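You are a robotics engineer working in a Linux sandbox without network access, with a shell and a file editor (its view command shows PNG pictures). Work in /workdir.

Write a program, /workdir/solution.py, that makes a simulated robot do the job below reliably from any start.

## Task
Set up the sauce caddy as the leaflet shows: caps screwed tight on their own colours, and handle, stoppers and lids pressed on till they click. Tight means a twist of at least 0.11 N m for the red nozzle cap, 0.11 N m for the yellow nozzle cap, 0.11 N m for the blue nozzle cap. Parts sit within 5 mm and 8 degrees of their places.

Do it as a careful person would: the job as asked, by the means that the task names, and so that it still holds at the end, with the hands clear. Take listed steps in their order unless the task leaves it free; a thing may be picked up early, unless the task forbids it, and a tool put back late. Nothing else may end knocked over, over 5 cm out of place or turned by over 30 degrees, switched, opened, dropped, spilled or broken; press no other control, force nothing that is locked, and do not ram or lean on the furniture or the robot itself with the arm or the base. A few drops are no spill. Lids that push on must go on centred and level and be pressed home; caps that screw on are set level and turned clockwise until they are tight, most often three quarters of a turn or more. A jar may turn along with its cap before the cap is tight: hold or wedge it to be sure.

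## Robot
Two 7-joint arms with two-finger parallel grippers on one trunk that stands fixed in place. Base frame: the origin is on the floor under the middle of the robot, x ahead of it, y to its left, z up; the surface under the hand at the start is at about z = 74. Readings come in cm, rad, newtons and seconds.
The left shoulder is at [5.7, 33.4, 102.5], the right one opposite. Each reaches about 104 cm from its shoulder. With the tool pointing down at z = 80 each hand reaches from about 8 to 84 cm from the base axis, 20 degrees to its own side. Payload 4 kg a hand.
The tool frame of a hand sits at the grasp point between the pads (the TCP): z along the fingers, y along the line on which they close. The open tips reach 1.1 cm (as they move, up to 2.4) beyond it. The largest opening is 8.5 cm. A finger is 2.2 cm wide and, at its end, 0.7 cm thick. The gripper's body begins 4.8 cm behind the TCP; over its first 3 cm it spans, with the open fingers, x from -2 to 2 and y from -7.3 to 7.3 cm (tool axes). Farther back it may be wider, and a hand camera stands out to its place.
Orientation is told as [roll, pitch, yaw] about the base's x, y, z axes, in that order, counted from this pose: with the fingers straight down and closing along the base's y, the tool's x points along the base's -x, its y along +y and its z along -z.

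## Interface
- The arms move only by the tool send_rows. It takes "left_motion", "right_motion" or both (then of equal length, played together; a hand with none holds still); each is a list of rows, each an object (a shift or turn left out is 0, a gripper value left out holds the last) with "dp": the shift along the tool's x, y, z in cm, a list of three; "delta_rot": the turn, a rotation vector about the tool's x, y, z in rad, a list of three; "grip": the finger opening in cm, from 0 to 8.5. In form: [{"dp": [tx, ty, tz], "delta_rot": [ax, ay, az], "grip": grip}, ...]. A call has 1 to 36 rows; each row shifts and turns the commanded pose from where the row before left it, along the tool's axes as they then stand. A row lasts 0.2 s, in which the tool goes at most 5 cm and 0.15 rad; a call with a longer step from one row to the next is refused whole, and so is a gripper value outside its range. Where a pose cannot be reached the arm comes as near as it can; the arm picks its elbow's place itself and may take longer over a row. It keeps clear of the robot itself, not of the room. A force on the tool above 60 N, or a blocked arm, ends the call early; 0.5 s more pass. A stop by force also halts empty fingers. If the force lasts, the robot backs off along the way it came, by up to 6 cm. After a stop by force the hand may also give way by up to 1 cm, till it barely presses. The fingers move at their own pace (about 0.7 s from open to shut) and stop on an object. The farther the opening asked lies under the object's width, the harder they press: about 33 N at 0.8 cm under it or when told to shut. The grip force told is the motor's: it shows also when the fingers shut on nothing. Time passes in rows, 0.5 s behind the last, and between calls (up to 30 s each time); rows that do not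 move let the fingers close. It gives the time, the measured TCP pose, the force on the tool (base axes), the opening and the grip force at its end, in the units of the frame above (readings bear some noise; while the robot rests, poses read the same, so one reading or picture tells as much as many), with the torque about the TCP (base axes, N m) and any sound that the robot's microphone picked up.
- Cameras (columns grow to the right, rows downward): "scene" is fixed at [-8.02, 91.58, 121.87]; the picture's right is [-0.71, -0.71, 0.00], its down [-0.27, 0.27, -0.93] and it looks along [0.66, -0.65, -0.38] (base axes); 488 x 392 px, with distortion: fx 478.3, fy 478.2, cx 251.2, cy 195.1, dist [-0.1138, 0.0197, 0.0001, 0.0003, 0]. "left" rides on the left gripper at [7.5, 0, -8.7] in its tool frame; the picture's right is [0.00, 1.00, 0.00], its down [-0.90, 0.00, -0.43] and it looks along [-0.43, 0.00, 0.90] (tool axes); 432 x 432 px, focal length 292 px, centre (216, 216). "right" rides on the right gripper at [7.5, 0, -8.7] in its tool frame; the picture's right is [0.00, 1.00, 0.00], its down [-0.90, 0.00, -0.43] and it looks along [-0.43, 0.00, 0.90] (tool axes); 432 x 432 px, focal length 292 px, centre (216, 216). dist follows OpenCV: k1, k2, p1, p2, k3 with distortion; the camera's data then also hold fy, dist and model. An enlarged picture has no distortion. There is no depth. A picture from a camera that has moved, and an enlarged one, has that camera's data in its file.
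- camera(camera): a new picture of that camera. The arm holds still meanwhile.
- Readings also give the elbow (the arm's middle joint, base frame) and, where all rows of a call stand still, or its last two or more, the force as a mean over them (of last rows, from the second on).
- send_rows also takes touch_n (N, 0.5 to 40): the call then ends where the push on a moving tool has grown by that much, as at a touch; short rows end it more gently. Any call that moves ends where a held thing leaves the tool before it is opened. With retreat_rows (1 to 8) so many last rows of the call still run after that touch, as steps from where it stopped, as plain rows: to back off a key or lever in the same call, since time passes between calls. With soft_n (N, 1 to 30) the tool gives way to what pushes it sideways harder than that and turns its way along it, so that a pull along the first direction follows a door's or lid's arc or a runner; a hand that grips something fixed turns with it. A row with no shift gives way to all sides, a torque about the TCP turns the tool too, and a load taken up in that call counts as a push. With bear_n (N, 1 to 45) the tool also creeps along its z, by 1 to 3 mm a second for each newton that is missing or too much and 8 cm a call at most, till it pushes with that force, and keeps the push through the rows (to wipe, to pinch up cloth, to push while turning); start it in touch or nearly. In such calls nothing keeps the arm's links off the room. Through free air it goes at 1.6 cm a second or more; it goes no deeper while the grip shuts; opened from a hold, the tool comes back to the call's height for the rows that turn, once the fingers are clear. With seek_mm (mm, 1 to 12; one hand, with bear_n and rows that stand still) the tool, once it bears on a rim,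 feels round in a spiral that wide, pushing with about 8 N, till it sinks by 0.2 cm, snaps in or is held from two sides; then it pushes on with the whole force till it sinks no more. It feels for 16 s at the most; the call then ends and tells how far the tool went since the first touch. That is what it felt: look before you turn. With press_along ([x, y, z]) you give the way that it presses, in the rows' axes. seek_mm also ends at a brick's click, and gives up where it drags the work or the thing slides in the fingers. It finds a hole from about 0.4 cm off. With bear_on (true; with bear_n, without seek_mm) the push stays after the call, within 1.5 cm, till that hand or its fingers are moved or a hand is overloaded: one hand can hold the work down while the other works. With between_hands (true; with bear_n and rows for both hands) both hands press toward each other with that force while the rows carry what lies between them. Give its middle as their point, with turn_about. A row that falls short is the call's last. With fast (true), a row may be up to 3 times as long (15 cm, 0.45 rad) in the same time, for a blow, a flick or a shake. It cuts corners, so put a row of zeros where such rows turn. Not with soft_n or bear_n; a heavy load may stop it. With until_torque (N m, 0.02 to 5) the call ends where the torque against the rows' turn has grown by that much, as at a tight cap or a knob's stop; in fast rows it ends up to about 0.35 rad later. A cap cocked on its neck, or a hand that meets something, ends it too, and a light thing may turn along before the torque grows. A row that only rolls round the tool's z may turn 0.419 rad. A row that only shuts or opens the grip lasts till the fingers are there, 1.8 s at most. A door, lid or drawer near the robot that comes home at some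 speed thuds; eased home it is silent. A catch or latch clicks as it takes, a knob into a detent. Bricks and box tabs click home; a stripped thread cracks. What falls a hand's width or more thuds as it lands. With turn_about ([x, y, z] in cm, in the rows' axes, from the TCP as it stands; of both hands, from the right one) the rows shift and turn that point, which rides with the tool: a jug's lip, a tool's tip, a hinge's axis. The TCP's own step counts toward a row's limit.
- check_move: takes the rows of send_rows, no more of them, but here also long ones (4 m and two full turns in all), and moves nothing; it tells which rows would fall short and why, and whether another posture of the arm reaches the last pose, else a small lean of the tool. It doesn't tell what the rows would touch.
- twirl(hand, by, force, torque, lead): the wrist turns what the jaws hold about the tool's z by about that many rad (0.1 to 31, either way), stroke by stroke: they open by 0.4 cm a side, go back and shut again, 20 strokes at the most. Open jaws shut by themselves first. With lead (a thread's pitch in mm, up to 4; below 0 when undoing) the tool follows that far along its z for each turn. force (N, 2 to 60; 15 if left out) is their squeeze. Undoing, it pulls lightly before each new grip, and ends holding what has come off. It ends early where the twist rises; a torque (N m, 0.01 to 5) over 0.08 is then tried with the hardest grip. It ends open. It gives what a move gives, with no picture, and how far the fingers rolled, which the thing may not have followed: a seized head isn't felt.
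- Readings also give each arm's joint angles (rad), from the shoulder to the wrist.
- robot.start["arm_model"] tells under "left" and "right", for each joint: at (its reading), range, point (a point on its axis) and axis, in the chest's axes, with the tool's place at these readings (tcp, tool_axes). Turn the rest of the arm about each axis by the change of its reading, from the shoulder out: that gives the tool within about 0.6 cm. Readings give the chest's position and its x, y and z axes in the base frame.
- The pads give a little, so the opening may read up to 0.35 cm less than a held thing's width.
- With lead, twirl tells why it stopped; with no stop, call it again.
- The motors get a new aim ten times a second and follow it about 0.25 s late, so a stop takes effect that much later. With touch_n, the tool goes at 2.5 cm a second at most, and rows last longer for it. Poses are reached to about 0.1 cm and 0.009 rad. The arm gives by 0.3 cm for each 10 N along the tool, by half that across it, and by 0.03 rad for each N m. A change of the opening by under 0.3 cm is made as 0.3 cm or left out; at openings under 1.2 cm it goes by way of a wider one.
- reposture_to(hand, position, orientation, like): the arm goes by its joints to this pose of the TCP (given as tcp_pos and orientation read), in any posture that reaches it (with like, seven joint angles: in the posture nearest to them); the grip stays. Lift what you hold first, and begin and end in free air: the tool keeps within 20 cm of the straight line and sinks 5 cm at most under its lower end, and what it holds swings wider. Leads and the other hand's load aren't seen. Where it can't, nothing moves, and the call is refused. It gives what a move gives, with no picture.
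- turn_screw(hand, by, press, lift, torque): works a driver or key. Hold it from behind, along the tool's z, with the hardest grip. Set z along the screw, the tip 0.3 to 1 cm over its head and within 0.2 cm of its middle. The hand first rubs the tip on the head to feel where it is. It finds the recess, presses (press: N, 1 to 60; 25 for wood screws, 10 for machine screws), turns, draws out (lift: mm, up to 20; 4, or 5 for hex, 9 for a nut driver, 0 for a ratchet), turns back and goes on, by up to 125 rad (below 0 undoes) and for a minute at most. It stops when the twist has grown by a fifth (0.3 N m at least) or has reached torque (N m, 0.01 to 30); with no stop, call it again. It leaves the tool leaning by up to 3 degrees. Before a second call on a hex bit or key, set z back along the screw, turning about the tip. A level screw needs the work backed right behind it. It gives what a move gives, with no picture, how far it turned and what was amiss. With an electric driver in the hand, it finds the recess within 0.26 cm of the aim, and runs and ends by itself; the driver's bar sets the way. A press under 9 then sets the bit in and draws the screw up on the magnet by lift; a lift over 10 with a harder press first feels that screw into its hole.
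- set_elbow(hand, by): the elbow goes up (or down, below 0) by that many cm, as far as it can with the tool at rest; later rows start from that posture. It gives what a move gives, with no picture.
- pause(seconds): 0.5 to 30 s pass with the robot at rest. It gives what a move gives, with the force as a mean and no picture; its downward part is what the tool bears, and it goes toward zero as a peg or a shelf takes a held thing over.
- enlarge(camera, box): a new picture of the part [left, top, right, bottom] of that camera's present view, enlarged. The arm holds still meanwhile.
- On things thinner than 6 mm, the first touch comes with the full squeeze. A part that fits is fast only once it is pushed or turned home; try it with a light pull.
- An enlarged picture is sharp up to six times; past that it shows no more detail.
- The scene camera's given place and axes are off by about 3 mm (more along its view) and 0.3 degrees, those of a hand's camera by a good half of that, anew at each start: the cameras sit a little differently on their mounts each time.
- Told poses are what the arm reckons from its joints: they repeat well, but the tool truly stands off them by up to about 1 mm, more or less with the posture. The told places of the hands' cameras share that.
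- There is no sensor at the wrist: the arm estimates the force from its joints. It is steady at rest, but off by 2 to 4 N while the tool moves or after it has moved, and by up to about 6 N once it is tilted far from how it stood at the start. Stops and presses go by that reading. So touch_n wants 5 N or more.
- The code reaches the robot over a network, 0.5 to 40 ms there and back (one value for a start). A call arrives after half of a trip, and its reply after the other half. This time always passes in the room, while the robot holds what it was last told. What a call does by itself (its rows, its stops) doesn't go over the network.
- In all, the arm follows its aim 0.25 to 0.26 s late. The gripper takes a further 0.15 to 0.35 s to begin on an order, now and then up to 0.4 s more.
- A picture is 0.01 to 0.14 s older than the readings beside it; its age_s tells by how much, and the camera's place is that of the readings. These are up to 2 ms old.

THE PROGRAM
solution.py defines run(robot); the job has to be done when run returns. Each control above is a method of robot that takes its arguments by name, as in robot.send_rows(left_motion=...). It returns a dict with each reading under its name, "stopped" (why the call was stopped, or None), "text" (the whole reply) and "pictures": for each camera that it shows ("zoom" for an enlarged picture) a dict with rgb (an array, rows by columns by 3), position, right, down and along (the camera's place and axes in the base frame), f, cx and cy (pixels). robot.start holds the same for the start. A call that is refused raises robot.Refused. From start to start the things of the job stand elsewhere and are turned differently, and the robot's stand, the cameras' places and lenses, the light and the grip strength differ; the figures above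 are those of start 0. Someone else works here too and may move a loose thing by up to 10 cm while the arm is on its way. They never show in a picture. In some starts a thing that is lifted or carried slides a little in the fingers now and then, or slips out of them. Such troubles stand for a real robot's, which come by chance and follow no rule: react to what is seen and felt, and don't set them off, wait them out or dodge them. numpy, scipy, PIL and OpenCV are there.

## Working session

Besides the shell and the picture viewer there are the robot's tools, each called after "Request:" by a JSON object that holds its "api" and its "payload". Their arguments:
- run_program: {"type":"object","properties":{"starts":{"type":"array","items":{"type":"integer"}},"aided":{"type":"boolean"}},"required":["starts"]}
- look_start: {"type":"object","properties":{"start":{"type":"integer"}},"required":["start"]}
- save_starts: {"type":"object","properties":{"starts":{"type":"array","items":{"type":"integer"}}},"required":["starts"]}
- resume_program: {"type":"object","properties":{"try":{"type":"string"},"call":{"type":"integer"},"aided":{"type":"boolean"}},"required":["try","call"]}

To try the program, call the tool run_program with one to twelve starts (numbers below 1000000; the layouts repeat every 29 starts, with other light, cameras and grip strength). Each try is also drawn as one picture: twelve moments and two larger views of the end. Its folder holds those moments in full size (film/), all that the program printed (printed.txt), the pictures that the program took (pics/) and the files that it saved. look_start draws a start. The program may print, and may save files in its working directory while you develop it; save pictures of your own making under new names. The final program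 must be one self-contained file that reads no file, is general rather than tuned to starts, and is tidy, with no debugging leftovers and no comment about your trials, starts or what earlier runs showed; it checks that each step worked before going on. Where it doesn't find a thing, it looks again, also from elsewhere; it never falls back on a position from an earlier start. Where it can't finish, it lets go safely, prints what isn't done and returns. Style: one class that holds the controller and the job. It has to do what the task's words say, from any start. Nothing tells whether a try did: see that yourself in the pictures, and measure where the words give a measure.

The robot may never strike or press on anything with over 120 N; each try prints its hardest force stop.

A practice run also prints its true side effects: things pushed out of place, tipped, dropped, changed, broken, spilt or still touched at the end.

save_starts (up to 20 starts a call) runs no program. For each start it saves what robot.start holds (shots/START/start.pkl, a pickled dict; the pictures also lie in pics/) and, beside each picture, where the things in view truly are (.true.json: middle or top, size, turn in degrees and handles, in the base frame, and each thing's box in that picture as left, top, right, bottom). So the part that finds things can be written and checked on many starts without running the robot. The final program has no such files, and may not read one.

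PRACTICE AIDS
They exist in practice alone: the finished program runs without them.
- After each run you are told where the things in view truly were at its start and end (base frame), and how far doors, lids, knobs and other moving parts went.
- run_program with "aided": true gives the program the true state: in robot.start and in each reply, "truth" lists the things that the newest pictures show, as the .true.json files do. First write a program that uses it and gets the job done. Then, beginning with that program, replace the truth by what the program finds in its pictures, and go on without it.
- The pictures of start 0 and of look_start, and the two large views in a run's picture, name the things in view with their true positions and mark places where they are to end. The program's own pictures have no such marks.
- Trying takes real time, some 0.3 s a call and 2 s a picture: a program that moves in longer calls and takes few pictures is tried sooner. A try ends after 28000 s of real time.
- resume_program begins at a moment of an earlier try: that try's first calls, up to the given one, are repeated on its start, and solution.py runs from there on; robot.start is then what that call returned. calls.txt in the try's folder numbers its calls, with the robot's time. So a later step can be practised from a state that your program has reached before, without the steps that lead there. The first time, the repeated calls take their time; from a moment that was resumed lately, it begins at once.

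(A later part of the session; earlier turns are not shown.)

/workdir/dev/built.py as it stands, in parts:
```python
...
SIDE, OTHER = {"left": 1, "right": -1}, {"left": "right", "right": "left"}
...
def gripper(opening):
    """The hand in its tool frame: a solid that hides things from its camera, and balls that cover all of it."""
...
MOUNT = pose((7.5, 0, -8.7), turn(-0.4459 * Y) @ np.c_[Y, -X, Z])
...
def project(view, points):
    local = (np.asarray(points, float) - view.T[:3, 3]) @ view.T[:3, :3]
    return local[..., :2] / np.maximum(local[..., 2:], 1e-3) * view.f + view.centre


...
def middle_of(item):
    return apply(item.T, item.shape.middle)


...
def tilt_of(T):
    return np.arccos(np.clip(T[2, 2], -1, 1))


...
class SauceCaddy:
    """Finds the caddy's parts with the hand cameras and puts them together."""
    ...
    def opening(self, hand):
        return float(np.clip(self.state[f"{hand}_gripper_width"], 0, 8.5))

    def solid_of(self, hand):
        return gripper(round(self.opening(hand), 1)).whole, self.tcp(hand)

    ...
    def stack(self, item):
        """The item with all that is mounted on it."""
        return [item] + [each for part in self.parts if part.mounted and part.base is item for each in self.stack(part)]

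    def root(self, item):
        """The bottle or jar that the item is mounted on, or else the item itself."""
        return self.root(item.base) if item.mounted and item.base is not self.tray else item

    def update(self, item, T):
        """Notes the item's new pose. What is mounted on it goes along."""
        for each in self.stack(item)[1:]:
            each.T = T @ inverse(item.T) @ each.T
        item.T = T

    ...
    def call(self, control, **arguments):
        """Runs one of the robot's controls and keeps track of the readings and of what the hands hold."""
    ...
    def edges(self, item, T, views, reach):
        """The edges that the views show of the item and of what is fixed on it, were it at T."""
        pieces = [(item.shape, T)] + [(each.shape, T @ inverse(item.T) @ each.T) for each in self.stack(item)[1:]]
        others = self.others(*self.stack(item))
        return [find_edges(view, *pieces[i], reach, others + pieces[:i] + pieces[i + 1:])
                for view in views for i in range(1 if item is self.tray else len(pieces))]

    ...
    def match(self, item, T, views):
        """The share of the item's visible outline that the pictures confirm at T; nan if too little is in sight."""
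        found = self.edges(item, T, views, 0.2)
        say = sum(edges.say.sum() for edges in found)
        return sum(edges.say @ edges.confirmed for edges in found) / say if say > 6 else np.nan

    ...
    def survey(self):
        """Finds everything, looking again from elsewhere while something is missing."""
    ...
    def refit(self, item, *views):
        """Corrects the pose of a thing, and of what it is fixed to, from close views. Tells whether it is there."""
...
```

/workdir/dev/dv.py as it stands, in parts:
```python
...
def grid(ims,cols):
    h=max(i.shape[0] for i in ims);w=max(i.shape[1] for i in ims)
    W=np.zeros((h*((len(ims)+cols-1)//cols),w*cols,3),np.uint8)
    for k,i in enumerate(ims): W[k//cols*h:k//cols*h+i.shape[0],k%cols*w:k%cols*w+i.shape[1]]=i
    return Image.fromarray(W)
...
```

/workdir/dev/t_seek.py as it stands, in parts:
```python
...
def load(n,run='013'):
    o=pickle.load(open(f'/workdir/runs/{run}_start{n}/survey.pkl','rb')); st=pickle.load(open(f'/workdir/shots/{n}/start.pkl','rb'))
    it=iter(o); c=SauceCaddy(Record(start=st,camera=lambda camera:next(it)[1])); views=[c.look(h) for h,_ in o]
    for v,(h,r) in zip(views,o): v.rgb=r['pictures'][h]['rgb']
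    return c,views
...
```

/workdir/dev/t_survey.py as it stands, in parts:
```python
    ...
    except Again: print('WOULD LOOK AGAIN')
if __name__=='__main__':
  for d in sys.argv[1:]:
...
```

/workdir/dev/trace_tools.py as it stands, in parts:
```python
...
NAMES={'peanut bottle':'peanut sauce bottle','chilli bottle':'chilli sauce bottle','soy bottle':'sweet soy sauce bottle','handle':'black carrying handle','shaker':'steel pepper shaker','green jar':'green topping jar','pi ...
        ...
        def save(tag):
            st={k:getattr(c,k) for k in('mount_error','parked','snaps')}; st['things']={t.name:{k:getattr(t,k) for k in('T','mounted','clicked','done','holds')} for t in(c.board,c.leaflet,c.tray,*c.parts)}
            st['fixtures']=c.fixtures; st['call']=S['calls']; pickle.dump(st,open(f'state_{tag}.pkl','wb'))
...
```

```bash
cd /workdir/runs/015_start2 && awk '/> screw yellow/{f=1} /STATE red cap/{f=0} f' log.txt | cut -c1-330
```

```text
  > screw yellow cap @436s
    > start_thread yellow cap @436s
      = best_stroke {hand=right tool=[62.86 -6.46 88.93|t0 y-137] arc=0.87 cost=2.03} 0.6s
      #237 send_ r n4  t356 [62.92 -6.42 96.91|t0 y-137] w4.56 F[-0.5, -0.8, 0.0] q3,5,6,7=[-0.2, 0.2, 1.5, 0.2] 
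      #238 camera
      = refit peanut bottle True m0.68 [62.77 -6.55 75.23|t0 y13] err -0.03,-0.05,0.08 t0/0 
      #240 send_ r n9 {'touch_n': 10} t360 [62.72 -6.53 88.91|t0 y-137] w4.56 F[-0.1, 0.7, 1.4] q3,5,6,7=[-0.2, 0.2, 1.3, 0.2] 
      #241 send_ r n1  t362 [62.73 -6.53 88.91|t0 y-137] w3.76 F[0.4, 0.2, 0.6] q3,5,6,7=[-0.2, 0.2, 1.3, 0.2] 
      #242 send_ r n19  t366 [62.67 -6.51 88.91|t0 y-137] w4.64 F[-0.5, -0.7, 0.7] q3,5,6,7=[-0.2, 0.2, 1.3, 0.2] 
      #243 send_ r n2  t367 [62.80 -6.52 88.92|t0 y-137] w4.64 F[-0.6, -0.5, 0.7] q3,5,6,7=[-0.2, 0.2, 1.3, 0.2] 
      #244 send_ r n1  t369 [62.81 -6.53 88.95|t0 y-137] w3.76 F[-0.6, -0.6, 0.9] q3,5,6,7=[-0.2, 0.2, 1.3, 0.2] 
      #245 send_ r n19  t374 [62.81 -6.50 88.90|t0 y-137] w4.64 F[-0.3, 0.1, 0.2] q3,5,6,7=[-0.2, 0.2, 1.3, 0.2] 
      #246 send_ r n2  t375 [62.76 -6.57 88.87|t0 y-137] w4.64 F[-0.3, 0.3, 0.7] q3,5,6,7=[-0.2, 0.2, 1.3, 0.2] 
      #247 send_ r n1  t377 [62.77 -6.57 88.89|t0 y-137] w3.8 F[-0.3, 0.4, 0.7] q3,5,6,7=[-0.2, 0.2, 1.3, 0.2] 
      #248 send_ r n19  t382 [62.78 -6.57 88.84|t0 y-137] w4.56 F[-0.8, 0.6, 1.2] q3,5,6,7=[-0.2, 0.2, 1.3, 0.2] 
      #249 send_ r n1  t383 [62.77 -6.53 88.86|t0 y-137] w3.76 F[-0.9, 0.7, 1.5] q3,5,6,7=[-0.2, 0.2, 1.3, 0.2] 
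      #250 send_ r n19  t388 [62.81 -6.54 88.90|t0 y-137] w4.64 F[-0.8, -0.1, 0.0] q3,5,6,7=[-0.2, 0.1, 1.3, 0.2] 
      #251 send_ r n2  t389 [62.69 -6.52 88.68|t0 y-137] w4.64 F[-0.8, -0.5, 0.1] q3,5,6,7=[-0.2, 0.1, 1.3, 0.2] 
      #252 send_ r n2  t390 [62.74 -6.55 88.74|t0 y-137] w4.64 F[-0.6, 0.3, -0.2] q3,5,6,7=[-0.2, 0.2, 1.3, 0.2] 
      #254 send_ r n6  t391 [62.85 -6.60 96.78|t0 y-137] w4.67 F[-0.5, 0.3, 0.4] q3,5,6,7=[-0.2, 0.2, 1.5, 0.2] 
    > pick peanut bottle {hand=right width=3.78 tilt=0 tool=[62.77 -6.54 88.75|t0 y-167] local=[-0.00 0.00 13.51|t0 y0] cost=1.23 goal=[62.74 -6.62 75.23|t0 y13]} @494s
      #256 send_ r n5  t394 [62.78 -6.47 96.72|t0 y-167] w4.64 F[-0.9, 0.3, 0.8] q3,5,6,7=[-0.1, 0.1, 1.5, -0.2] 
      #257 camera
      = refit peanut bottle True m0.67 [62.62 -6.55 75.23|t0 y13] err -0.08,0.05,0.08 t0/0 
      #259 send_ r n9 {'touch_n': 10} t398 [62.57 -6.58 88.71|t0 y-167] w4.64 F[-0.9, -0.1, 1.9] q3,5,6,7=[-0.1, 0.1, 1.3, -0.3] 
      #260 send_ r n1  t400 [62.56 -6.57 88.75|t0 y-167] w3.76 F[-0.9, 0.1, 2.1] q3,5,6,7=[-0.1, 0.1, 1.3, -0.3] 
      #262 send_ r n6  t402 [62.69 -6.58 93.47|t0 y-167] w3.76 F[0.0, 0.9, -2.7] q3,5,6,7=[-0.1, 0.1, 1.4, -0.3] 
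    = pick True 12.3s
    > tighten right yellow cap @506s
      #264 send_ r n11  t405 [48.00 -7.04 106.34|t0 y-170] w3.76 F[-1.4, 0.7, -2.4] q3,5,6,7=[-0.1, 0.0, 1.5, -0.4] 
      #265 camera
      = refit_load peanut bottle True m0.82 [48.04 -6.92 92.84|t1 y10] err -0.04,0.03,0.09 t1/1 [0.09 -0.02 13.50|t0 y180]
      #266 send_ l n1  t407 [30.00 54.00 107.98|t0 y92] w8.51 F[0.4, 0.4, 0.6] q3,5,6,7=[-1.4, 0.2, 1.4, 2.0] 
      #268 send_ l n27  t413 [46.37 1.76 97.68|t89 y100] w8.51 F[-2.4, 1.6, 0.0] q3,5,6,7=[-1.5, -0.4, 0.0, 2.1] 
      #269 set_e l n0 {'by': np.float64(30.625130669499274)} t416 [46.36 1.79 97.58|t89 y100] w8.51 F[-3.7, 1.3, -0.2] q3,5,6,7=[-1.5, -0.4, 0.0, 2.1] left hand out of reach, approached as far as the arm can: row 1
      #270 camera
        = refit_load peanut bottle True m0.87 [47.94 -6.94 92.84|t1 y10] err -0.12,-0.08,0.09 t1/1 [-0.02 -0.00 13.49|t0 y180]
      = refit peanut bottle True m0.87 [47.94 -6.94 92.84|t1 y10] err -0.12,-0.08,0.09 t1/1 
      #272 send_ l n9 {'touch_n': 10} t420 [47.70 -6.08 97.60|t90 y100] w8.51 F[-3.3, 2.3, -0.4] q3,5,6,7=[-1.5, -0.3, -0.1, 2.1] 
      #273 send_ l n2  t421 [47.85 -6.02 97.60|t89 y100] w8.51 F[-4.6, 1.5, 0.0] q3,5,6,7=[-1.5, -0.3, -0.1, 2.1] 
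      #274 send_ l n2  t422 [47.81 -6.09 97.50|t89 y100] w8.51 F[-3.6, 2.4, 0.0] q3,5,6,7=[-1.5, -0.3, -0.1, 2.1] 
      #275 send_ l n1  t424 [47.84 -6.04 97.48|t90 y100] w4.67 F[-3.3, 1.6, -0.6] q3,5,6,7=[-1.5, -0.3, -0.2, 2.1] 
      #276 send_ r n1  t425 [48.01 -7.04 106.34|t0 y-170] w6.33 F[-0.2, -0.2, 0.7] q3,5,6,7=[-0.1, 0.0, 1.5, -0.4] 
      #278 send_ r n2  t426 [48.15 -7.08 106.31|t0 y-170] w6.33 F[0.1, 0.0, 0.6] q3,5,6,7=[-0.1, 0.0, 1.5, -0.4] 
      #279 twirl r n0 {'by': 9, 'force': 15, 'torque': 0.25, 'lead': 3.3000000000000003} t467 [48.07 -7.04 106.13|t0 y-162] w5.57 F[-0.6, 0.3, 0.4] q3,5,6,7=[-0.1, 0.1, 1.5, -0.3] fingers rolled: 5.986 strokes: 5 stopped: the twist at the wrist rose to the torque asked for
      > twist_test right @603s
        #280 send_ r n1  t468 [48.08 -7.04 106.14|t0 y-162] w3.76 F[-0.6, 0.2, 0.4] q3,5,6,7=[-0.1, 0.1, 1.5, -0.3] 
        #281 pause M [-0.16, 0.3, 0.55] [-0.16, -0.12, 0.15] 
        #282 send_ r n2  t471 [48.06 -7.04 106.14|t0 y-164] w3.76 F[-1.1, 0.5, 0.3] q3,5,6,7=[-0.1, 0.1, 1.5, -0.3] 
        #283 pause M [-0.17, 0.34, 0.22] [-0.11, -0.19, 0.52] 
        #284 send_ r n1  t473 [48.07 -7.04 106.14|t0 y-165] w5.79 F[-0.9, 0.9, 0.2] q3,5,6,7=[-0.1, 0.1, 1.5, -0.3] 
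      = twist_test 0.33 9.3s
      #286 send_ r n6  t475 [48.06 -7.08 114.16|t0 y-165] w5.79 F[-0.1, -0.3, 0.4] q3,5,6,7=[-0.1, 0.1, 1.7, -0.3] 
    > take_over right peanut bottle @615s
      > pick peanut bottle {hand=right width=3.78 tilt=0 tool=[48.11 -7.11 106.03|t1 y110] local=[-0.00 0.00 13.22|t0 y0] cost=1.04 goal=[62.74 -6.62 75.23|t0 y13]} @615s
        #287 send_ r n1  t477 [48.07 -7.07 114.14|t0 y-165] w5.53 F[-0.3, -0.4, -0.2] q3,5,6,7=[-0.1, 0.1, 1.7, -0.3] 
        #289 send_ r n15  t480 [48.20 -7.19 114.00|t1 y110] w5.53 F[0.3, -1.2, 1.0] q3,5,6,7=[0.2, -0.1, 1.7, -1.7] 
        #290 camera
          = refit_load peanut bottle True m0.71 [47.96 -7.00 92.85|t1 y10] err 0.02,-0.04,0.10 t1/1 [-4.60 0.00 0.92|t90 y-119]
        = refit peanut bottle True m0.71 [47.96 -7.00 92.85|t1 y10] err 0.02,-0.04,0.10 t1/1 
        #292 send_ r n9 {'touch_n': 10} t484 [48.11 -7.10 106.06|t1 y111] w5.53 F[-0.8, -0.2, 0.9] q3,5,6,7=[0.1, -0.1, 1.5, -1.7] 
        #293 send_ r n1  t486 [48.10 -7.10 106.06|t1 y111] w3.76 F[-1.2, -0.4, 1.0] q3,5,6,7=[0.1, -0.1, 1.5, -1.7] 
        #294 send_ l n1  t488 [47.82 -6.08 97.48|t90 y100] w7.49 F[-3.5, 0.4, 0.1] q3,5,6,7=[-1.5, -0.3, -0.2, 2.1] 
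        #296 send_ l n7  t490 [46.00 3.73 97.51|t90 y100] w7.49 F[-2.8, 1.1, -1.0] q3,5,6,7=[-1.4, -0.3, 0.0, 2.0] 
        #298 send_ l n15  t493 [30.12 54.07 108.05|t0 y91] w7.49 F[0.0, -1.4, 0.4] q3,5,6,7=[-1.5, 0.3, 1.4, 1.9] 
      = pick True 26.0s
      > place right @641s
        #300 send_ r n15  t498 [62.73 -6.60 102.02|t0 y-167] w3.76 F[-1.0, -0.8, 0.8] q3,5,6,7=[-0.1, 0.1, 1.6, -0.2] 
        #301 camera
        = refit_load peanut bottle True m0.89 [62.70 -6.54 88.78|t0 y93] err 0.02,0.03,0.03 t0/0 [-0.01 -0.01 13.24|t0 y100]
        = refit tray True m0.85 [59.79 -7.25 74.83|t0 y13]  
        #303 send_ r n11 {'touch_n': 8} t503 [62.81 -6.58 93.15|t0 y-167] w3.76 F[-0.2, -0.2, 1.3] q3,5,6,7=[-0.1, 0.1, 1.4, -0.2] 
        #304 camera
        = refit_load peanut bottle True m0.81 [62.85 -6.60 79.91|t0 y93] err 0.05,0.01,0.06 t0/0 [0.01 -0.03 13.24|t0 y100]
        = refit tray True m0.88 [59.78 -7.23 74.83|t0 y13]  
        #305 send_ r n2  t504 [62.67 -6.56 93.20|t0 y-167] w3.76 F[0.1, -0.4, 1.0] q3,5,6,7=[-0.1, 0.1, 1.4, -0.2] 
        #307 send_ r n13 {'touch_n': 7} t507 [62.76 -6.49 88.53|t0 y-166] w3.76 F[0.2, -0.4, 1.2] q3,5,6,7=[-0.1, 0.1, 1.3, -0.2] stopped in row 13 (right hand): the force on the tool changed by as much as was asked; the commanded
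        > release right True @663s
          #308 send_ r n1  t509 [62.74 -6.50 88.43|t0 y-166] w4.64 F[0.5, -0.3, 1.0] q3,5,6,7=[-0.1, 0.1, 1.3, -0.2] 
          #310 send_ r n7  t511 [62.73 -6.54 96.39|t0 y-166] w4.64 F[-1.1, 0.5, -0.2] q3,5,6,7=[-0.1, 0.1, 1.5, -0.2] 
          #311 camera
          = refit tray True m0.85 [59.78 -7.24 74.83|t0 y13]  
          = refit peanut bottle True m0.71 [62.66 -6.46 75.23|t0 y94] err -0.04,0.05,0.08 t0/0 
```

View /workdir/runs/015_start2/film.png

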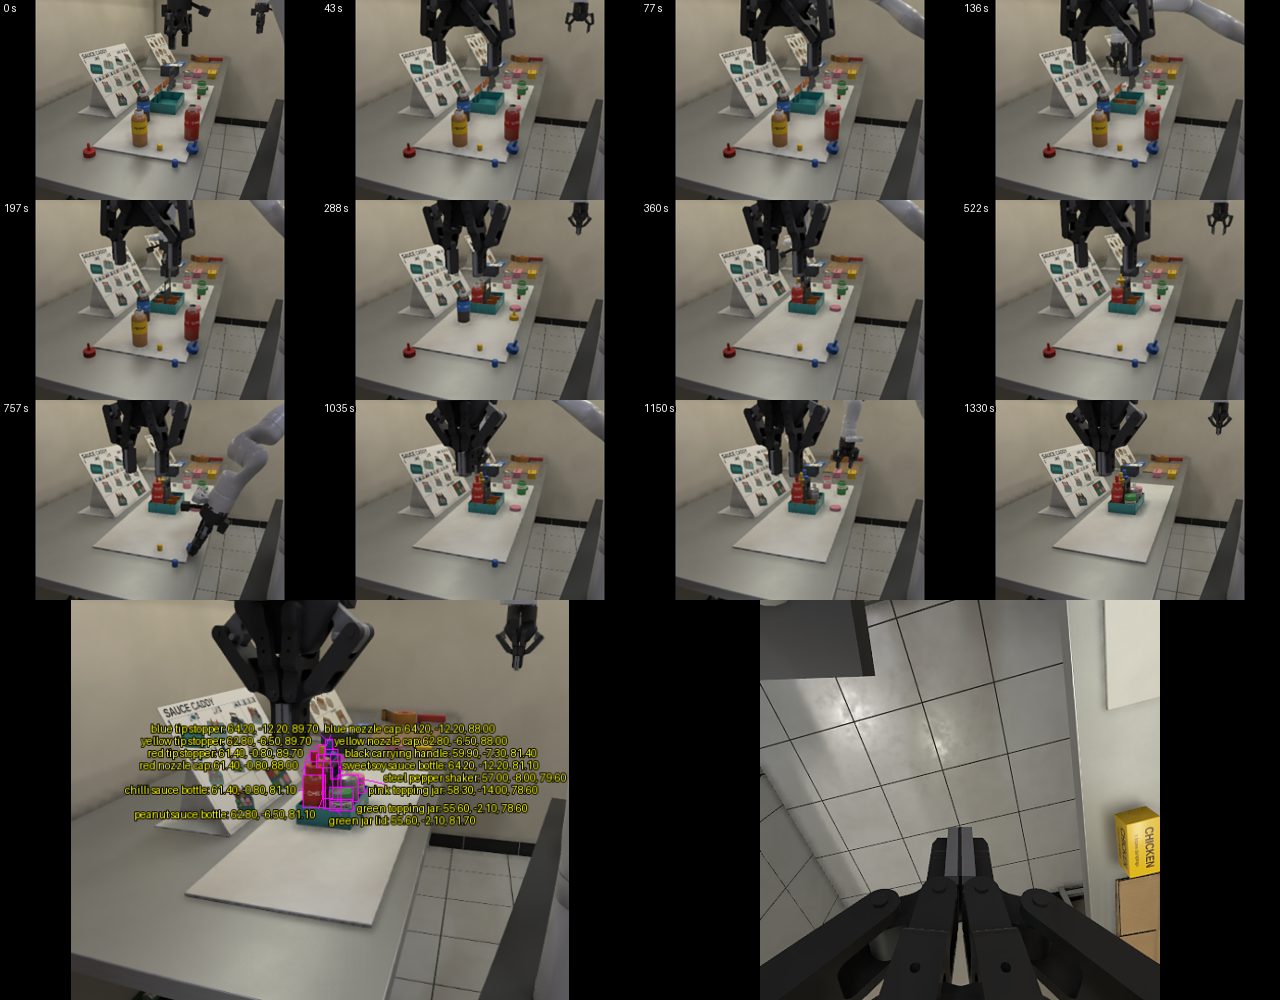

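```bash
cd /workdir/dev && cat > rep.py <<'EOF'
"""short report of run logs"""
import sys,re
for d in sys.argv[1:]:
    L=open(d+'/log.txt').read().split('\n'); print('==',d,L[-2][:60]); call=0; part=''; tw=[]; times=[]
    for l in L:
        s=l.strip(); m=re.match(r'#(\d+)',s)
        if m: call=int(m[1])
        m=re.match(r'STATE (.*) after',s)
        if m: part=m[1]
        m=re.match(r'= refit\w* (.*?) (True|False) m(\S+) .*?\] ?(?:err (\S+) t(\d+)/(\d+))?',s)
        why=None
        if m:
            e=[abs(float(x)) for x in m[4].split(',')] if m[4] else [0,0,0]
            if m[2]=='False' or not float(m[3])>0.55 or max(e[:2])>0.22 or e[2]>0.35 or m[5] and abs(int(m[5])-int(m[6]))>4: why=1
        if s.startswith(('!','> relocate','> recover','> reposture','> put_down')) or 'CHECK' in s and 'CHECK' not in prev or 'seek_mm' in s or 'left the tool' in s or 'thud' in s or 'crack' in s or 'pace' in s: why=1
        if 'touch_n\': 10' in s and 'stopped' in s: why=1
        if s.startswith('= twist_test'): tw.append(s.split()[2])
        if 'fingers rolled' in s: tw.append(s[s.index('fingers rolled')+16:][:70].replace('strokes: ','/').replace('stopped: the twist at the wrist rose to the torque asked for','ok'))
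        if s.startswith('= next_move') and (float(re.search(r'cost=(\S+?)[ }]',s)[1])>3.5 or 'goal=None' in s): why=1
        if why: print(f'{call} [{part}]',re.sub(r' q3,5,6,7=\[.*?\]','',s)[:230])
        prev=s
    print('twist',tw)
    print('snaps',[(re.match(r'#(\d+)',l.strip())[1],(re.search(r"bear_n': (\d+)",l) or [0,'-'])[1]) for l in L if 'snap' in l and l.strip().startswith('#')])
EOF
python3 rep.py ../runs/015_start2 ../runs/015_start4
cp built.py /workdir/dev/good_015.py
```

```text
== ../runs/015_start2 END 1729.8795011043549 1329.6
72 [left divider] #72 send_ r n5 {'bear_n': 10, 'seek_mm': 4} t126 [59.12 -4.39 79.77|t1 y-166] w0.4 F[-0.3, -0.3, 1.4] the right tool went since the first touch: [0.1, 0.02, -4.02] stopped in row 5 (right hand): it sank
81 [right divider] = refit right divider True m0.88 [74.28 -23.09 74.80|t0 y13] err -0.12,0.41,0.00 t0/0
112 [handle] = refit_load handle True m0.86 [59.57 -7.44 80.89|t4 y13] err -0.13,0.28,-0.32 t4/0 [0.10 -0.01 13.22|t4 y90]
209 [soy bottle] = refit soy bottle True m0.55 [64.00 -12.26 75.24|t0 y133] err 0.00,0.04,0.09 t0/0
222 [yellow cap] = refit_load yellow cap True m0.84 [62.72 -6.43 89.26|t6 y-167] err 0.13,0.03,-0.05 t6/0 [-0.07 0.01 2.61|t7 y-0]
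225 [yellow cap] = refit_load yellow cap True m0.82 [62.74 -6.44 89.35|t1 y-157] err 0.17,0.16,0.04 t1/6 [0.02 -0.03 2.51|t7 y-0]
235 [yellow cap] = refit peanut bottle True m0.52 [62.86 -6.47 75.23|t0 y13] err 0.06,0.03,0.08 t0/0
368 [red cap] = refit chilli bottle True m0.54 [61.36 -1.00 75.22|t0 y-47] err -0.04,0.00,0.07 t0/0
377 [red cap] = refit_load chilli bottle True m0.65 [47.52 5.90 93.28|t7 y-50] err -0.19,-0.24,0.48 t7/0 [-1.04 -0.00 12.97|t7 y-70]
449 [blue cap] = refit soy bottle False m0.33 [64.00 -12.27 75.23|t0 y133] err -0.10,-0.16,0.08 t0/0
583 [red stopper] = refit chilli bottle True m0.55 [61.28 -0.86 75.22|t0 y173] err -0.02,0.05,0.07 t0/0
593 [red stopper] = refit chilli bottle True m0.48 [61.26 -0.97 75.22|t0 y173] err -0.04,-0.07,0.07 t0/0
730 [green lid] = refit green jar False m0.39 [55.49 -2.16 75.23|t0 y-7] err -0.01,0.04,0.03 t0/0
761 [pink lid] = refit pink jar False m0.28 [58.09 -13.93 75.25|t0 y33] err -0.10,-0.12,0.05 t0/0
767 [pink lid] = refit pink jar False m0.10 [58.09 -13.93 75.25|t0 y33] err -0.10,-0.02,0.05 t0/0
twist ['5.986 /5 stopped: the twist at the wrist rose to the torque as', '0.33', '5.742 /4 stopped: the twist at the wrist rose to the torque as', '0.26', '5.917 /5 stopped: the twist at the wrist rose to the torque as', '0.36']
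snaps [('134', '30'), ('561', '30'), ('599', '30'), ('639', '30'), ('739', '18'), ('777', '30')]
== ../runs/015_start4 END 1825.0996685028076 1274.6
70 [left divider] #70 send_ r n5 {'bear_n': 10, 'seek_mm': 4} t110 [55.31 4.86 82.03|t8 y-166] w0.39 F[-0.5, 0.7, -0.4] the right tool went since the first touch: [0.53, 0.07, -1.43] stopped in row 5 (right hand): it san
120 [handle] = refit_load handle True m0.85 [55.50 1.85 79.59|t3 y12] err -0.09,0.23,-0.41 t3/0 [-0.02 -0.04 13.31|t2 y90]
127 [handle] = refit handle True m0.59 [55.43 2.12 75.23|t0 y12] err -0.07,0.33,-0.07 t0/0
203 [soy bottle] = refit tray True m0.53 [55.50 1.76 74.83|t0 y13]
215 [soy bottle] = refit tray True m0.55 [55.59 1.64 74.83|t0 y12]
215 [soy bottle] = refit soy bottle True m0.52 [59.75 -3.55 75.23|t0 y132] err -0.05,-0.14,0.08 t0/0
237 [yellow cap] = refit peanut bottle True m0.52 [58.49 2.21 75.23|t0 y2] err -0.01,-0.19,0.08 t0/0
373 [red cap] = refit chilli bottle True m0.52 [57.47 7.78 75.22|t0 y22] err -0.02,-0.22,0.07 t0/0
430 [red cap] = refit chilli bottle True m0.51 [57.21 8.04 75.22|t0 y-108] err 0.01,-0.26,0.07 t0/0
454 [blue cap] = refit soy bottle True m0.41 [59.81 -3.64 75.23|t0 y132] err -0.09,-0.14,0.08 t0/0
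528 [blue cap] = refit tray True m0.51 [55.56 1.73 74.82|t0 y13]
541 [blue cap] #541 send_ l n5 {'bear_n': 10, 'seek_mm': 4} t896 [59.72 -2.98 92.34|t1 y133] w3.72 F[-1.4, -3.2, 7.4] the left tool went since the first touch: [0.06, 0.02, -0.14]
577 [yellow stopper] = refit yellow stopper True m0.53 [58.52 2.79 88.59|t0 y72] err -0.28,-0.11,-0.21 t0/0
604 [red stopper] = refit_load red stopper True m0.51 [56.98 8.20 92.07|t0 y62] err -0.12,-0.10,-0.03 t0/0 [-0.01 0.02 2.73|t0 y100]
607 [red stopper] = refit_load red stopper True m0.52 [56.46 8.34 89.53|t28 y61] err -0.29,-0.10,-1.38 t28/0 [-0.68 0.07 3.93|t27 y101]
607 [red stopper] = refit chilli bottle True m0.52 [57.14 8.16 75.21|t0 y-108] err -0.06,-0.14,0.06 t0/0
615 [red stopper] = refit red stopper True m0.54 [57.10 8.20 88.58|t0 y62] err -0.10,-0.10,-0.22 t0/0
619 [red stopper] = refit chilli bottle True m0.49 [57.17 8.26 75.21|t0 y-108] err -0.02,-0.03,0.06 t0/0
648 [blue stopper] = refit blue stopper True m0.51 [59.49 -3.22 88.59|t0 y-179] err -0.31,-0.12,-0.21 t0/0
757 [green lid] = refit green jar False m0.35 [51.38 7.15 75.23|t0 y-28] err -0.02,-0.04,0.03 t0/0
801 [pink lid] = refit pink jar True m0.46 [53.88 -4.69 75.24|t0 y102] err -0.02,-0.09,0.04 t0/0
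805 [pink lid] = refit pink jar True m0.54 [53.90 -4.67 75.24|t0 y102] err 0.00,-0.07,0.04 t0/0
twist ['5.794 /4 stopped: the twist at the wrist rose to the torque as', '0.21', '5.934 /4 stopped: the twist at the wrist rose to the torque as', '0.48', '6.091 /5 stopped: the twist at the wrist rose to the torque as', '0.37']
snaps [('137', '30'), ('587', '18'), ('623', '-'), ('661', '30'), ('770', '30'), ('812', '30')]
```

```bash
cd /workdir/dev && cat > t_fits.py <<'EOF'
"""replays recorded close views: t_fits.py RUNDIR..."""
import sys,pickle,time,re; sys.path.insert(0,'/workdir/dev')
from built import *
from trace_tools import NAMES
import dv
def records(d):
    with open(d+'/fits.pkl','rb') as f:
        while True:
            try: r=pickle.load(f)
            except EOFError: return
            r['dir']=d; yield r
C=None
def setup(r):
    global C
    if C is None: C=SauceCaddy(Record(start={})); C.byname={t.name:t for t in(C.board,C.leaflet,C.tray,*C.parts)}
    c=C; c.state=dict(r['state'])
    for k,v in r['things'].items(): vars(c.byname[k]).update({a:b for a,b in v.items() if a!='holds'})
    c.held={h:l and Record(**{**l,'part':c.byname[l['part']]}) for h,l in r['held'].items()}
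    rgb=cv2.imdecode(r['png'],1); v=Record(**r['view'],rgb=rgb,image=(rgb/r['white']).astype(np.float32))
    v.hands=[(gripper(round(c.opening(v.hand),1)),v.told@inverse(MOUNT)),c.solid_of(OTHER[v.hand])]
    p=c.held[r['arg']].part if r['kind']=='refit_load' else c.root(c.byname[r['arg']])
    return c,v,p
def true_of(r,p):
    ts=[t for t in r['truth'] if t['name']==NAMES.get(p.name) or ('divider' in p.name and 'divider' in t['name'])]
    return min(ts,key=lambda t:norm(middle_of(p)-t['centre'])) if ts else None
def error(r,p):
    t=true_of(r,p)
    return np.r_[middle_of(p)-t['centre'],np.degrees(tilt_of(p.T))-t['tilt']] if t else np.full(4,np.nan)
def show(c,v,p,scale=2,crop=None):
    im=cv2.resize(v.rgb,None,fx=scale,fy=scale,interpolation=cv2.INTER_CUBIC); im=(255*(im/255.)**.75).astype(np.uint8); U=[]
    for e in c.edges(p,p.T,[v],0.2):
        for u,k in zip(project(v,e.points),e.confirmed):
            U.append(u); cv2.circle(im,tuple((((u+.5)*scale-.5)*16).astype(int)),20,(255,255,0) if k>.5 else (255,0,255),-1,cv2.LINE_AA,4)
    if crop and U:
        m=((np.min(U,0)+np.max(U,0))/2*scale).astype(int).clip(crop//2,432*scale-crop//2); im=im[m[1]-crop//2:m[1]+crop//2,m[0]-crop//2:m[0]+crop//2]
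    return np.ascontiguousarray(im)
def run1(r):
    c,v,p=setup(r); before=error(r,p); ok=c.refit(p,v); return c,v,p,ok,before,error(r,p),c.match(p,p.T,[v])
if __name__=='__main__':
    G={}
    for d in sys.argv[1:]:
        for r in records(d):
            if r['kind']=='refit' and any(l and l['part']==r['arg'] for l in r['held'].values()): continue
            c,v,p,ok,e0,e,m=run1(r); held=any(l and l.part is p for l in c.held.values())
            key=(p.name.split()[-1]+'+'*(len(c.stack(p))-1)*(p is not c.tray),'held' if held else 'seat' if p.mounted or p.T[2,3]>75 else 'rest')
            G.setdefault(key,[]).append((*e,m))
            if not ok or norm(e[:2])>.22 or abs(e[3])>3.5: print(d[-10:],r['call'],p.name,key[1],ok,'m%.2f'%m,'before',e0.round(2),'after',e.round(2))
    for k,a in sorted(G.items()):
        a=np.array(a); print('%-16s n%3d xy rms %.2f max %.2f z %.2f+-%.2f tilt max %.0f match min %.2f mean %.2f nan %d'%(' '.join(k),len(a),np.sqrt(np.nanmean(a[:,0]**2+a[:,1]**2)),np.nanmax(np.hypot(a[:,0],a[:,1])),np.nanmean(a[:,2]),np.nanstd(a[:,2]),np.nanmax(abs(a[:,3])),np.nanmin(a[:,4]),np.nanmean(a[:,4]),np.isnan(a[:,4]).sum()))
EOF
cat > pic.py <<'EOF'
"""pic.py RUN:call[:L] ... draws replayed fits"""
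from t_fits import *
import glob
ims=[]; scale,crop=float(sys.argv[1]),int(sys.argv[2])
for a in sys.argv[3:]:
    d,calls=a.split(':'); d=glob.glob(f'/workdir/runs/{d}')[0]; calls=calls.split(',')
    for r in records(d):
        tag=str(r['call'])+('L' if r['kind']=='refit_load' else '')
        if tag in calls:
            c,v,p,ok,e0,e,m=run1(r); im=show(c,v,p,int(scale),crop); cv2.putText(im,f"{tag} {p.name} {m:.2f}",(4,16),0,.5,(0,255,255),1,cv2.LINE_AA); ims.append(im); print(tag,p.name,ok,round(m,2),e0.round(2),e.round(2))
dv.grid(ims,min(len(ims),4 if crop<=450 and crop else 3)).save('/tmp/p.png')
EOF
time OMP_NUM_THREADS=1 python3 -W ignore t_fits.py ../runs/015_start2 ../runs/015_start4; OMP_NUM_THREADS=1 python3 pic.py 2 420 015_start2:81,112L,222L,449,761,377L 015_start4:607L,577,454,127,203,604L
```

```text
015_start2 81 right divider rest True m0.88 before [-0.06 -0.01  0.    0.  ] after [-0.12  0.41  0.    0.  ]
015_start2 112 handle held True m0.86 before [-0.05 -0.08  0.03  0.  ] after [-0.13  0.28 -0.32  3.96]
015_start2 222 yellow cap held True m0.84 before [-0.05 -0.   -0.01  0.29] after [ 0.13  0.03 -0.05  6.04]
015_start2 225 yellow cap held True m0.82 before [ 0.09  0.09 -0.06 -5.92] after [ 0.17  0.16  0.04 -5.34]
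015_start2 377 chilli bottle held True m0.65 before [-0.02  0.03  0.05  0.07] after [-0.19 -0.24  0.48  7.47]
015_start2 449 soy bottle seat False m0.33 before [-0.1  -0.16  0.08  0.08] after [-0.1  -0.16  0.08  0.08]
015_start2 730 green jar seat False m0.39 before [-0.01  0.04  0.03  0.07] after [-0.01  0.04  0.03  0.07]
015_start2 761 pink jar seat False m0.28 before [-0.1  -0.12  0.05  0.07] after [-0.1  -0.12  0.05  0.07]
015_start2 767 pink jar seat False m0.10 before [-0.1  -0.02  0.05  0.07] after [-0.1  -0.02  0.05  0.07]
015_start4 120 handle held True m0.85 before [-0.07 -0.06 -0.04  0.23] after [-0.09  0.23 -0.41  2.68]
015_start4 127 handle seat True m0.59 before [-0.02  0.11 -0.07  0.03] after [-0.07  0.33 -0.07  0.03]
015_start4 430 chilli bottle seat True m0.51 before [ 0.1  -0.19  0.07  0.07] after [ 0.01 -0.26  0.07  0.06]
015_start4 577 yellow stopper seat True m0.53 before [-0.14 -0.11 -0.21  0.07] after [-0.28 -0.11 -0.21  0.07]
015_start4 607 red stopper held True m0.52 before [-0.08 -0.12 -0.07  0.05] after [-0.29 -0.1  -1.38 27.81]
015_start4 648 blue stopper seat True m0.51 before [-0.07 -0.1  -0.21  0.05] after [-0.31 -0.12 -0.21  0.05]
015_start4 757 green jar seat False m0.35 before [-0.02 -0.04  0.03  0.08] after [-0.02 -0.04  0.03  0.08]
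bottle held      n 12 xy rms 0.08 max 0.14 z 0.02+-0.03 tilt max 1 match min 0.67 mean 0.75 nan 0
bottle rest      n  6 xy rms 0.11 max 0.19 z 0.05+-0.00 tilt max 0 match min 0.57 mean 0.66 nan 0
bottle seat      n 25 xy rms 0.12 max 0.19 z 0.08+-0.00 tilt max 0 match min 0.33 mean 0.62 nan 0
bottle+ held     n 32 xy rms 0.11 max 0.30 z 0.06+-0.09 tilt max 7 match min 0.59 mean 0.78 nan 0
bottle+ seat     n 36 xy rms 0.13 max 0.26 z 0.07+-0.01 tilt max 0 match min 0.51 mean 0.67 nan 0
bottle++ seat    n  6 xy rms 0.09 max 0.18 z 0.07+-0.00 tilt max 0 match min 0.48 mean 0.57 nan 0
cap held         n 13 xy rms 0.15 max 0.23 z -0.02+-0.04 tilt max 6 match min 0.73 mean 0.85 nan 0
cap rest         n  6 xy rms 0.12 max 0.17 z 0.00+-0.01 tilt max 3 match min 0.78 mean 0.84 nan 0
cap seat         n  6 xy rms 0.12 max 0.21 z 0.03+-0.00 tilt max 0 match min 0.69 mean 0.79 nan 0
divider held     n 11 xy rms 0.08 max 0.16 z 0.01+-0.04 tilt max 1 match min 0.93 mean 0.98 nan 0
divider rest     n  4 xy rms 0.22 max 0.43 z -0.00+-0.00 tilt max 0 match min 0.82 mean 0.85 nan 0
divider seat     n  4 xy rms 0.07 max 0.12 z 0.02+-0.01 tilt max 0 match min 0.99 mean 0.99 nan 0
handle held      n  4 xy rms 0.20 max 0.30 z -0.21+-0.16 tilt max 4 match min 0.64 mean 0.77 nan 0
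handle rest      n  2 xy rms 0.08 max 0.09 z -0.00+-0.00 tilt max 0 match min 0.83 mean 0.83 nan 0
handle seat      n  4 xy rms 0.19 max 0.34 z -0.07+-0.00 tilt max 0 match min 0.59 mean 0.72 nan 0
jar held         n  8 xy rms 0.04 max 0.07 z 0.00+-0.04 tilt max 1 match min 0.71 mean 0.84 nan 0
jar rest         n  4 xy rms 0.09 max 0.15 z -0.00+-0.00 tilt max 0 match min 0.65 mean 0.72 nan 0
jar seat         n 16 xy rms 0.09 max 0.16 z 0.04+-0.01 tilt max 0 match min 0.10 mean 0.54 nan 0
jar+ seat        n  4 xy rms 0.06 max 0.07 z 0.04+-0.00 tilt max 0 match min 0.54 mean 0.64 nan 0
lid held         n  8 xy rms 0.03 max 0.04 z 0.05+-0.04 tilt max 1 match min 0.75 mean 0.88 nan 0
lid rest         n  4 xy rms 0.06 max 0.08 z 0.01+-0.01 tilt max 2 match min 0.93 mean 0.97 nan 0
lid seat         n  4 xy rms 0.07 max 0.07 z -0.06+-0.00 tilt max 0 match min 0.81 mean 0.85 nan 0
shaker held      n  4 xy rms 0.05 max 0.07 z -0.01+-0.02 tilt max 1 match min 0.75 mean 0.82 nan 0
shaker rest      n  2 xy rms 0.06 max 0.08 z 0.00+-0.00 tilt max 0 match min 0.80 mean 0.87 nan 0
shaker seat      n  2 xy rms 0.06 max 0.06 z 0.03+-0.00 tilt max 0 match min 0.72 mean 0.76 nan 0
stopper held     n 12 xy rms 0.15 max 0.31 z -0.14+-0.38 tilt max 28 match min 0.51 mean 0.85 nan 0
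stopper rest     n  6 xy rms 0.09 max 0.16 z -0.00+-0.00 tilt max 0 match min 0.99 mean 0.99 nan 0
stopper seat     n  6 xy rms 0.22 max 0.33 z -0.21+-0.00 tilt max 0 match min 0.51 mean 0.64 nan 0
tray rest        n 77 xy rms nan max nan z nan+-nan tilt max nan match min 0.51 mean 0.83 nan 0
81 right divider True 0.88 [-0.06 -0.01  0.    0.  ] [-0.12  0.41  0.    0.  ]
112L handle True 0.86 [-0.05 -0.08  0.03  0.  ] [-0.13  0.28 -0.32  3.96]
222L yellow cap True 0.84 [-0.05 -0.   -0.01  0.29] [ 0.13  0.03 -0.05  6.04]
377L chilli bottle True 0.65 [-0.02  0.03  0.05  0.07] [-0.19 -0.24  0.48  7.47]
449 soy bottle False 0.33 [-0.1  -0.16  0.08  0.08] [-0.1  -0.16  0.08  0.08]
449 blue cap True 0.84 [-0.09 -0.15  0.03  0.08] [-0.07  0.05  0.03  0.08]
761 pink jar False 0.28 [-0.1  -0.12  0.05  0.07] [-0.1  -0.12  0.05  0.07]
127 tray True 0.84 [nan nan nan nan] [nan nan nan nan]
127 handle True 0.59 [-0.02  0.11 -0.07  0.03] [-0.07  0.33 -0.07  0.03]
203 tray True 0.53 [nan nan nan nan] [nan nan nan nan]
454 soy bottle True 0.41 [-0.14 -0.07  0.08  0.08] [-0.09 -0.14  0.08  0.08]
454 blue cap True 0.84 [-0.1  -0.09  0.03  0.08] [-0.07 -0.1   0.03  0.08]
577 peanut bottle True 0.66 [-0.04 -0.11  0.07  0.07] [-0.03 -0.13  0.07  0.08]
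577 yellow stopper True 0.53 [-0.14 -0.11 -0.21  0.07] [-0.28 -0.11 -0.21  0.07]
604L red stopper True 0.51 [-0.08 -0.09 -0.03  0.  ] [-0.12 -0.1  -0.03  0.05]
607L red stopper True 0.52 [-0.08 -0.12 -0.07  0.05] [-0.29 -0.1  -1.38 27.81]
real	0m24.026s
user	0m23.350s
sys	0m0.182s
```

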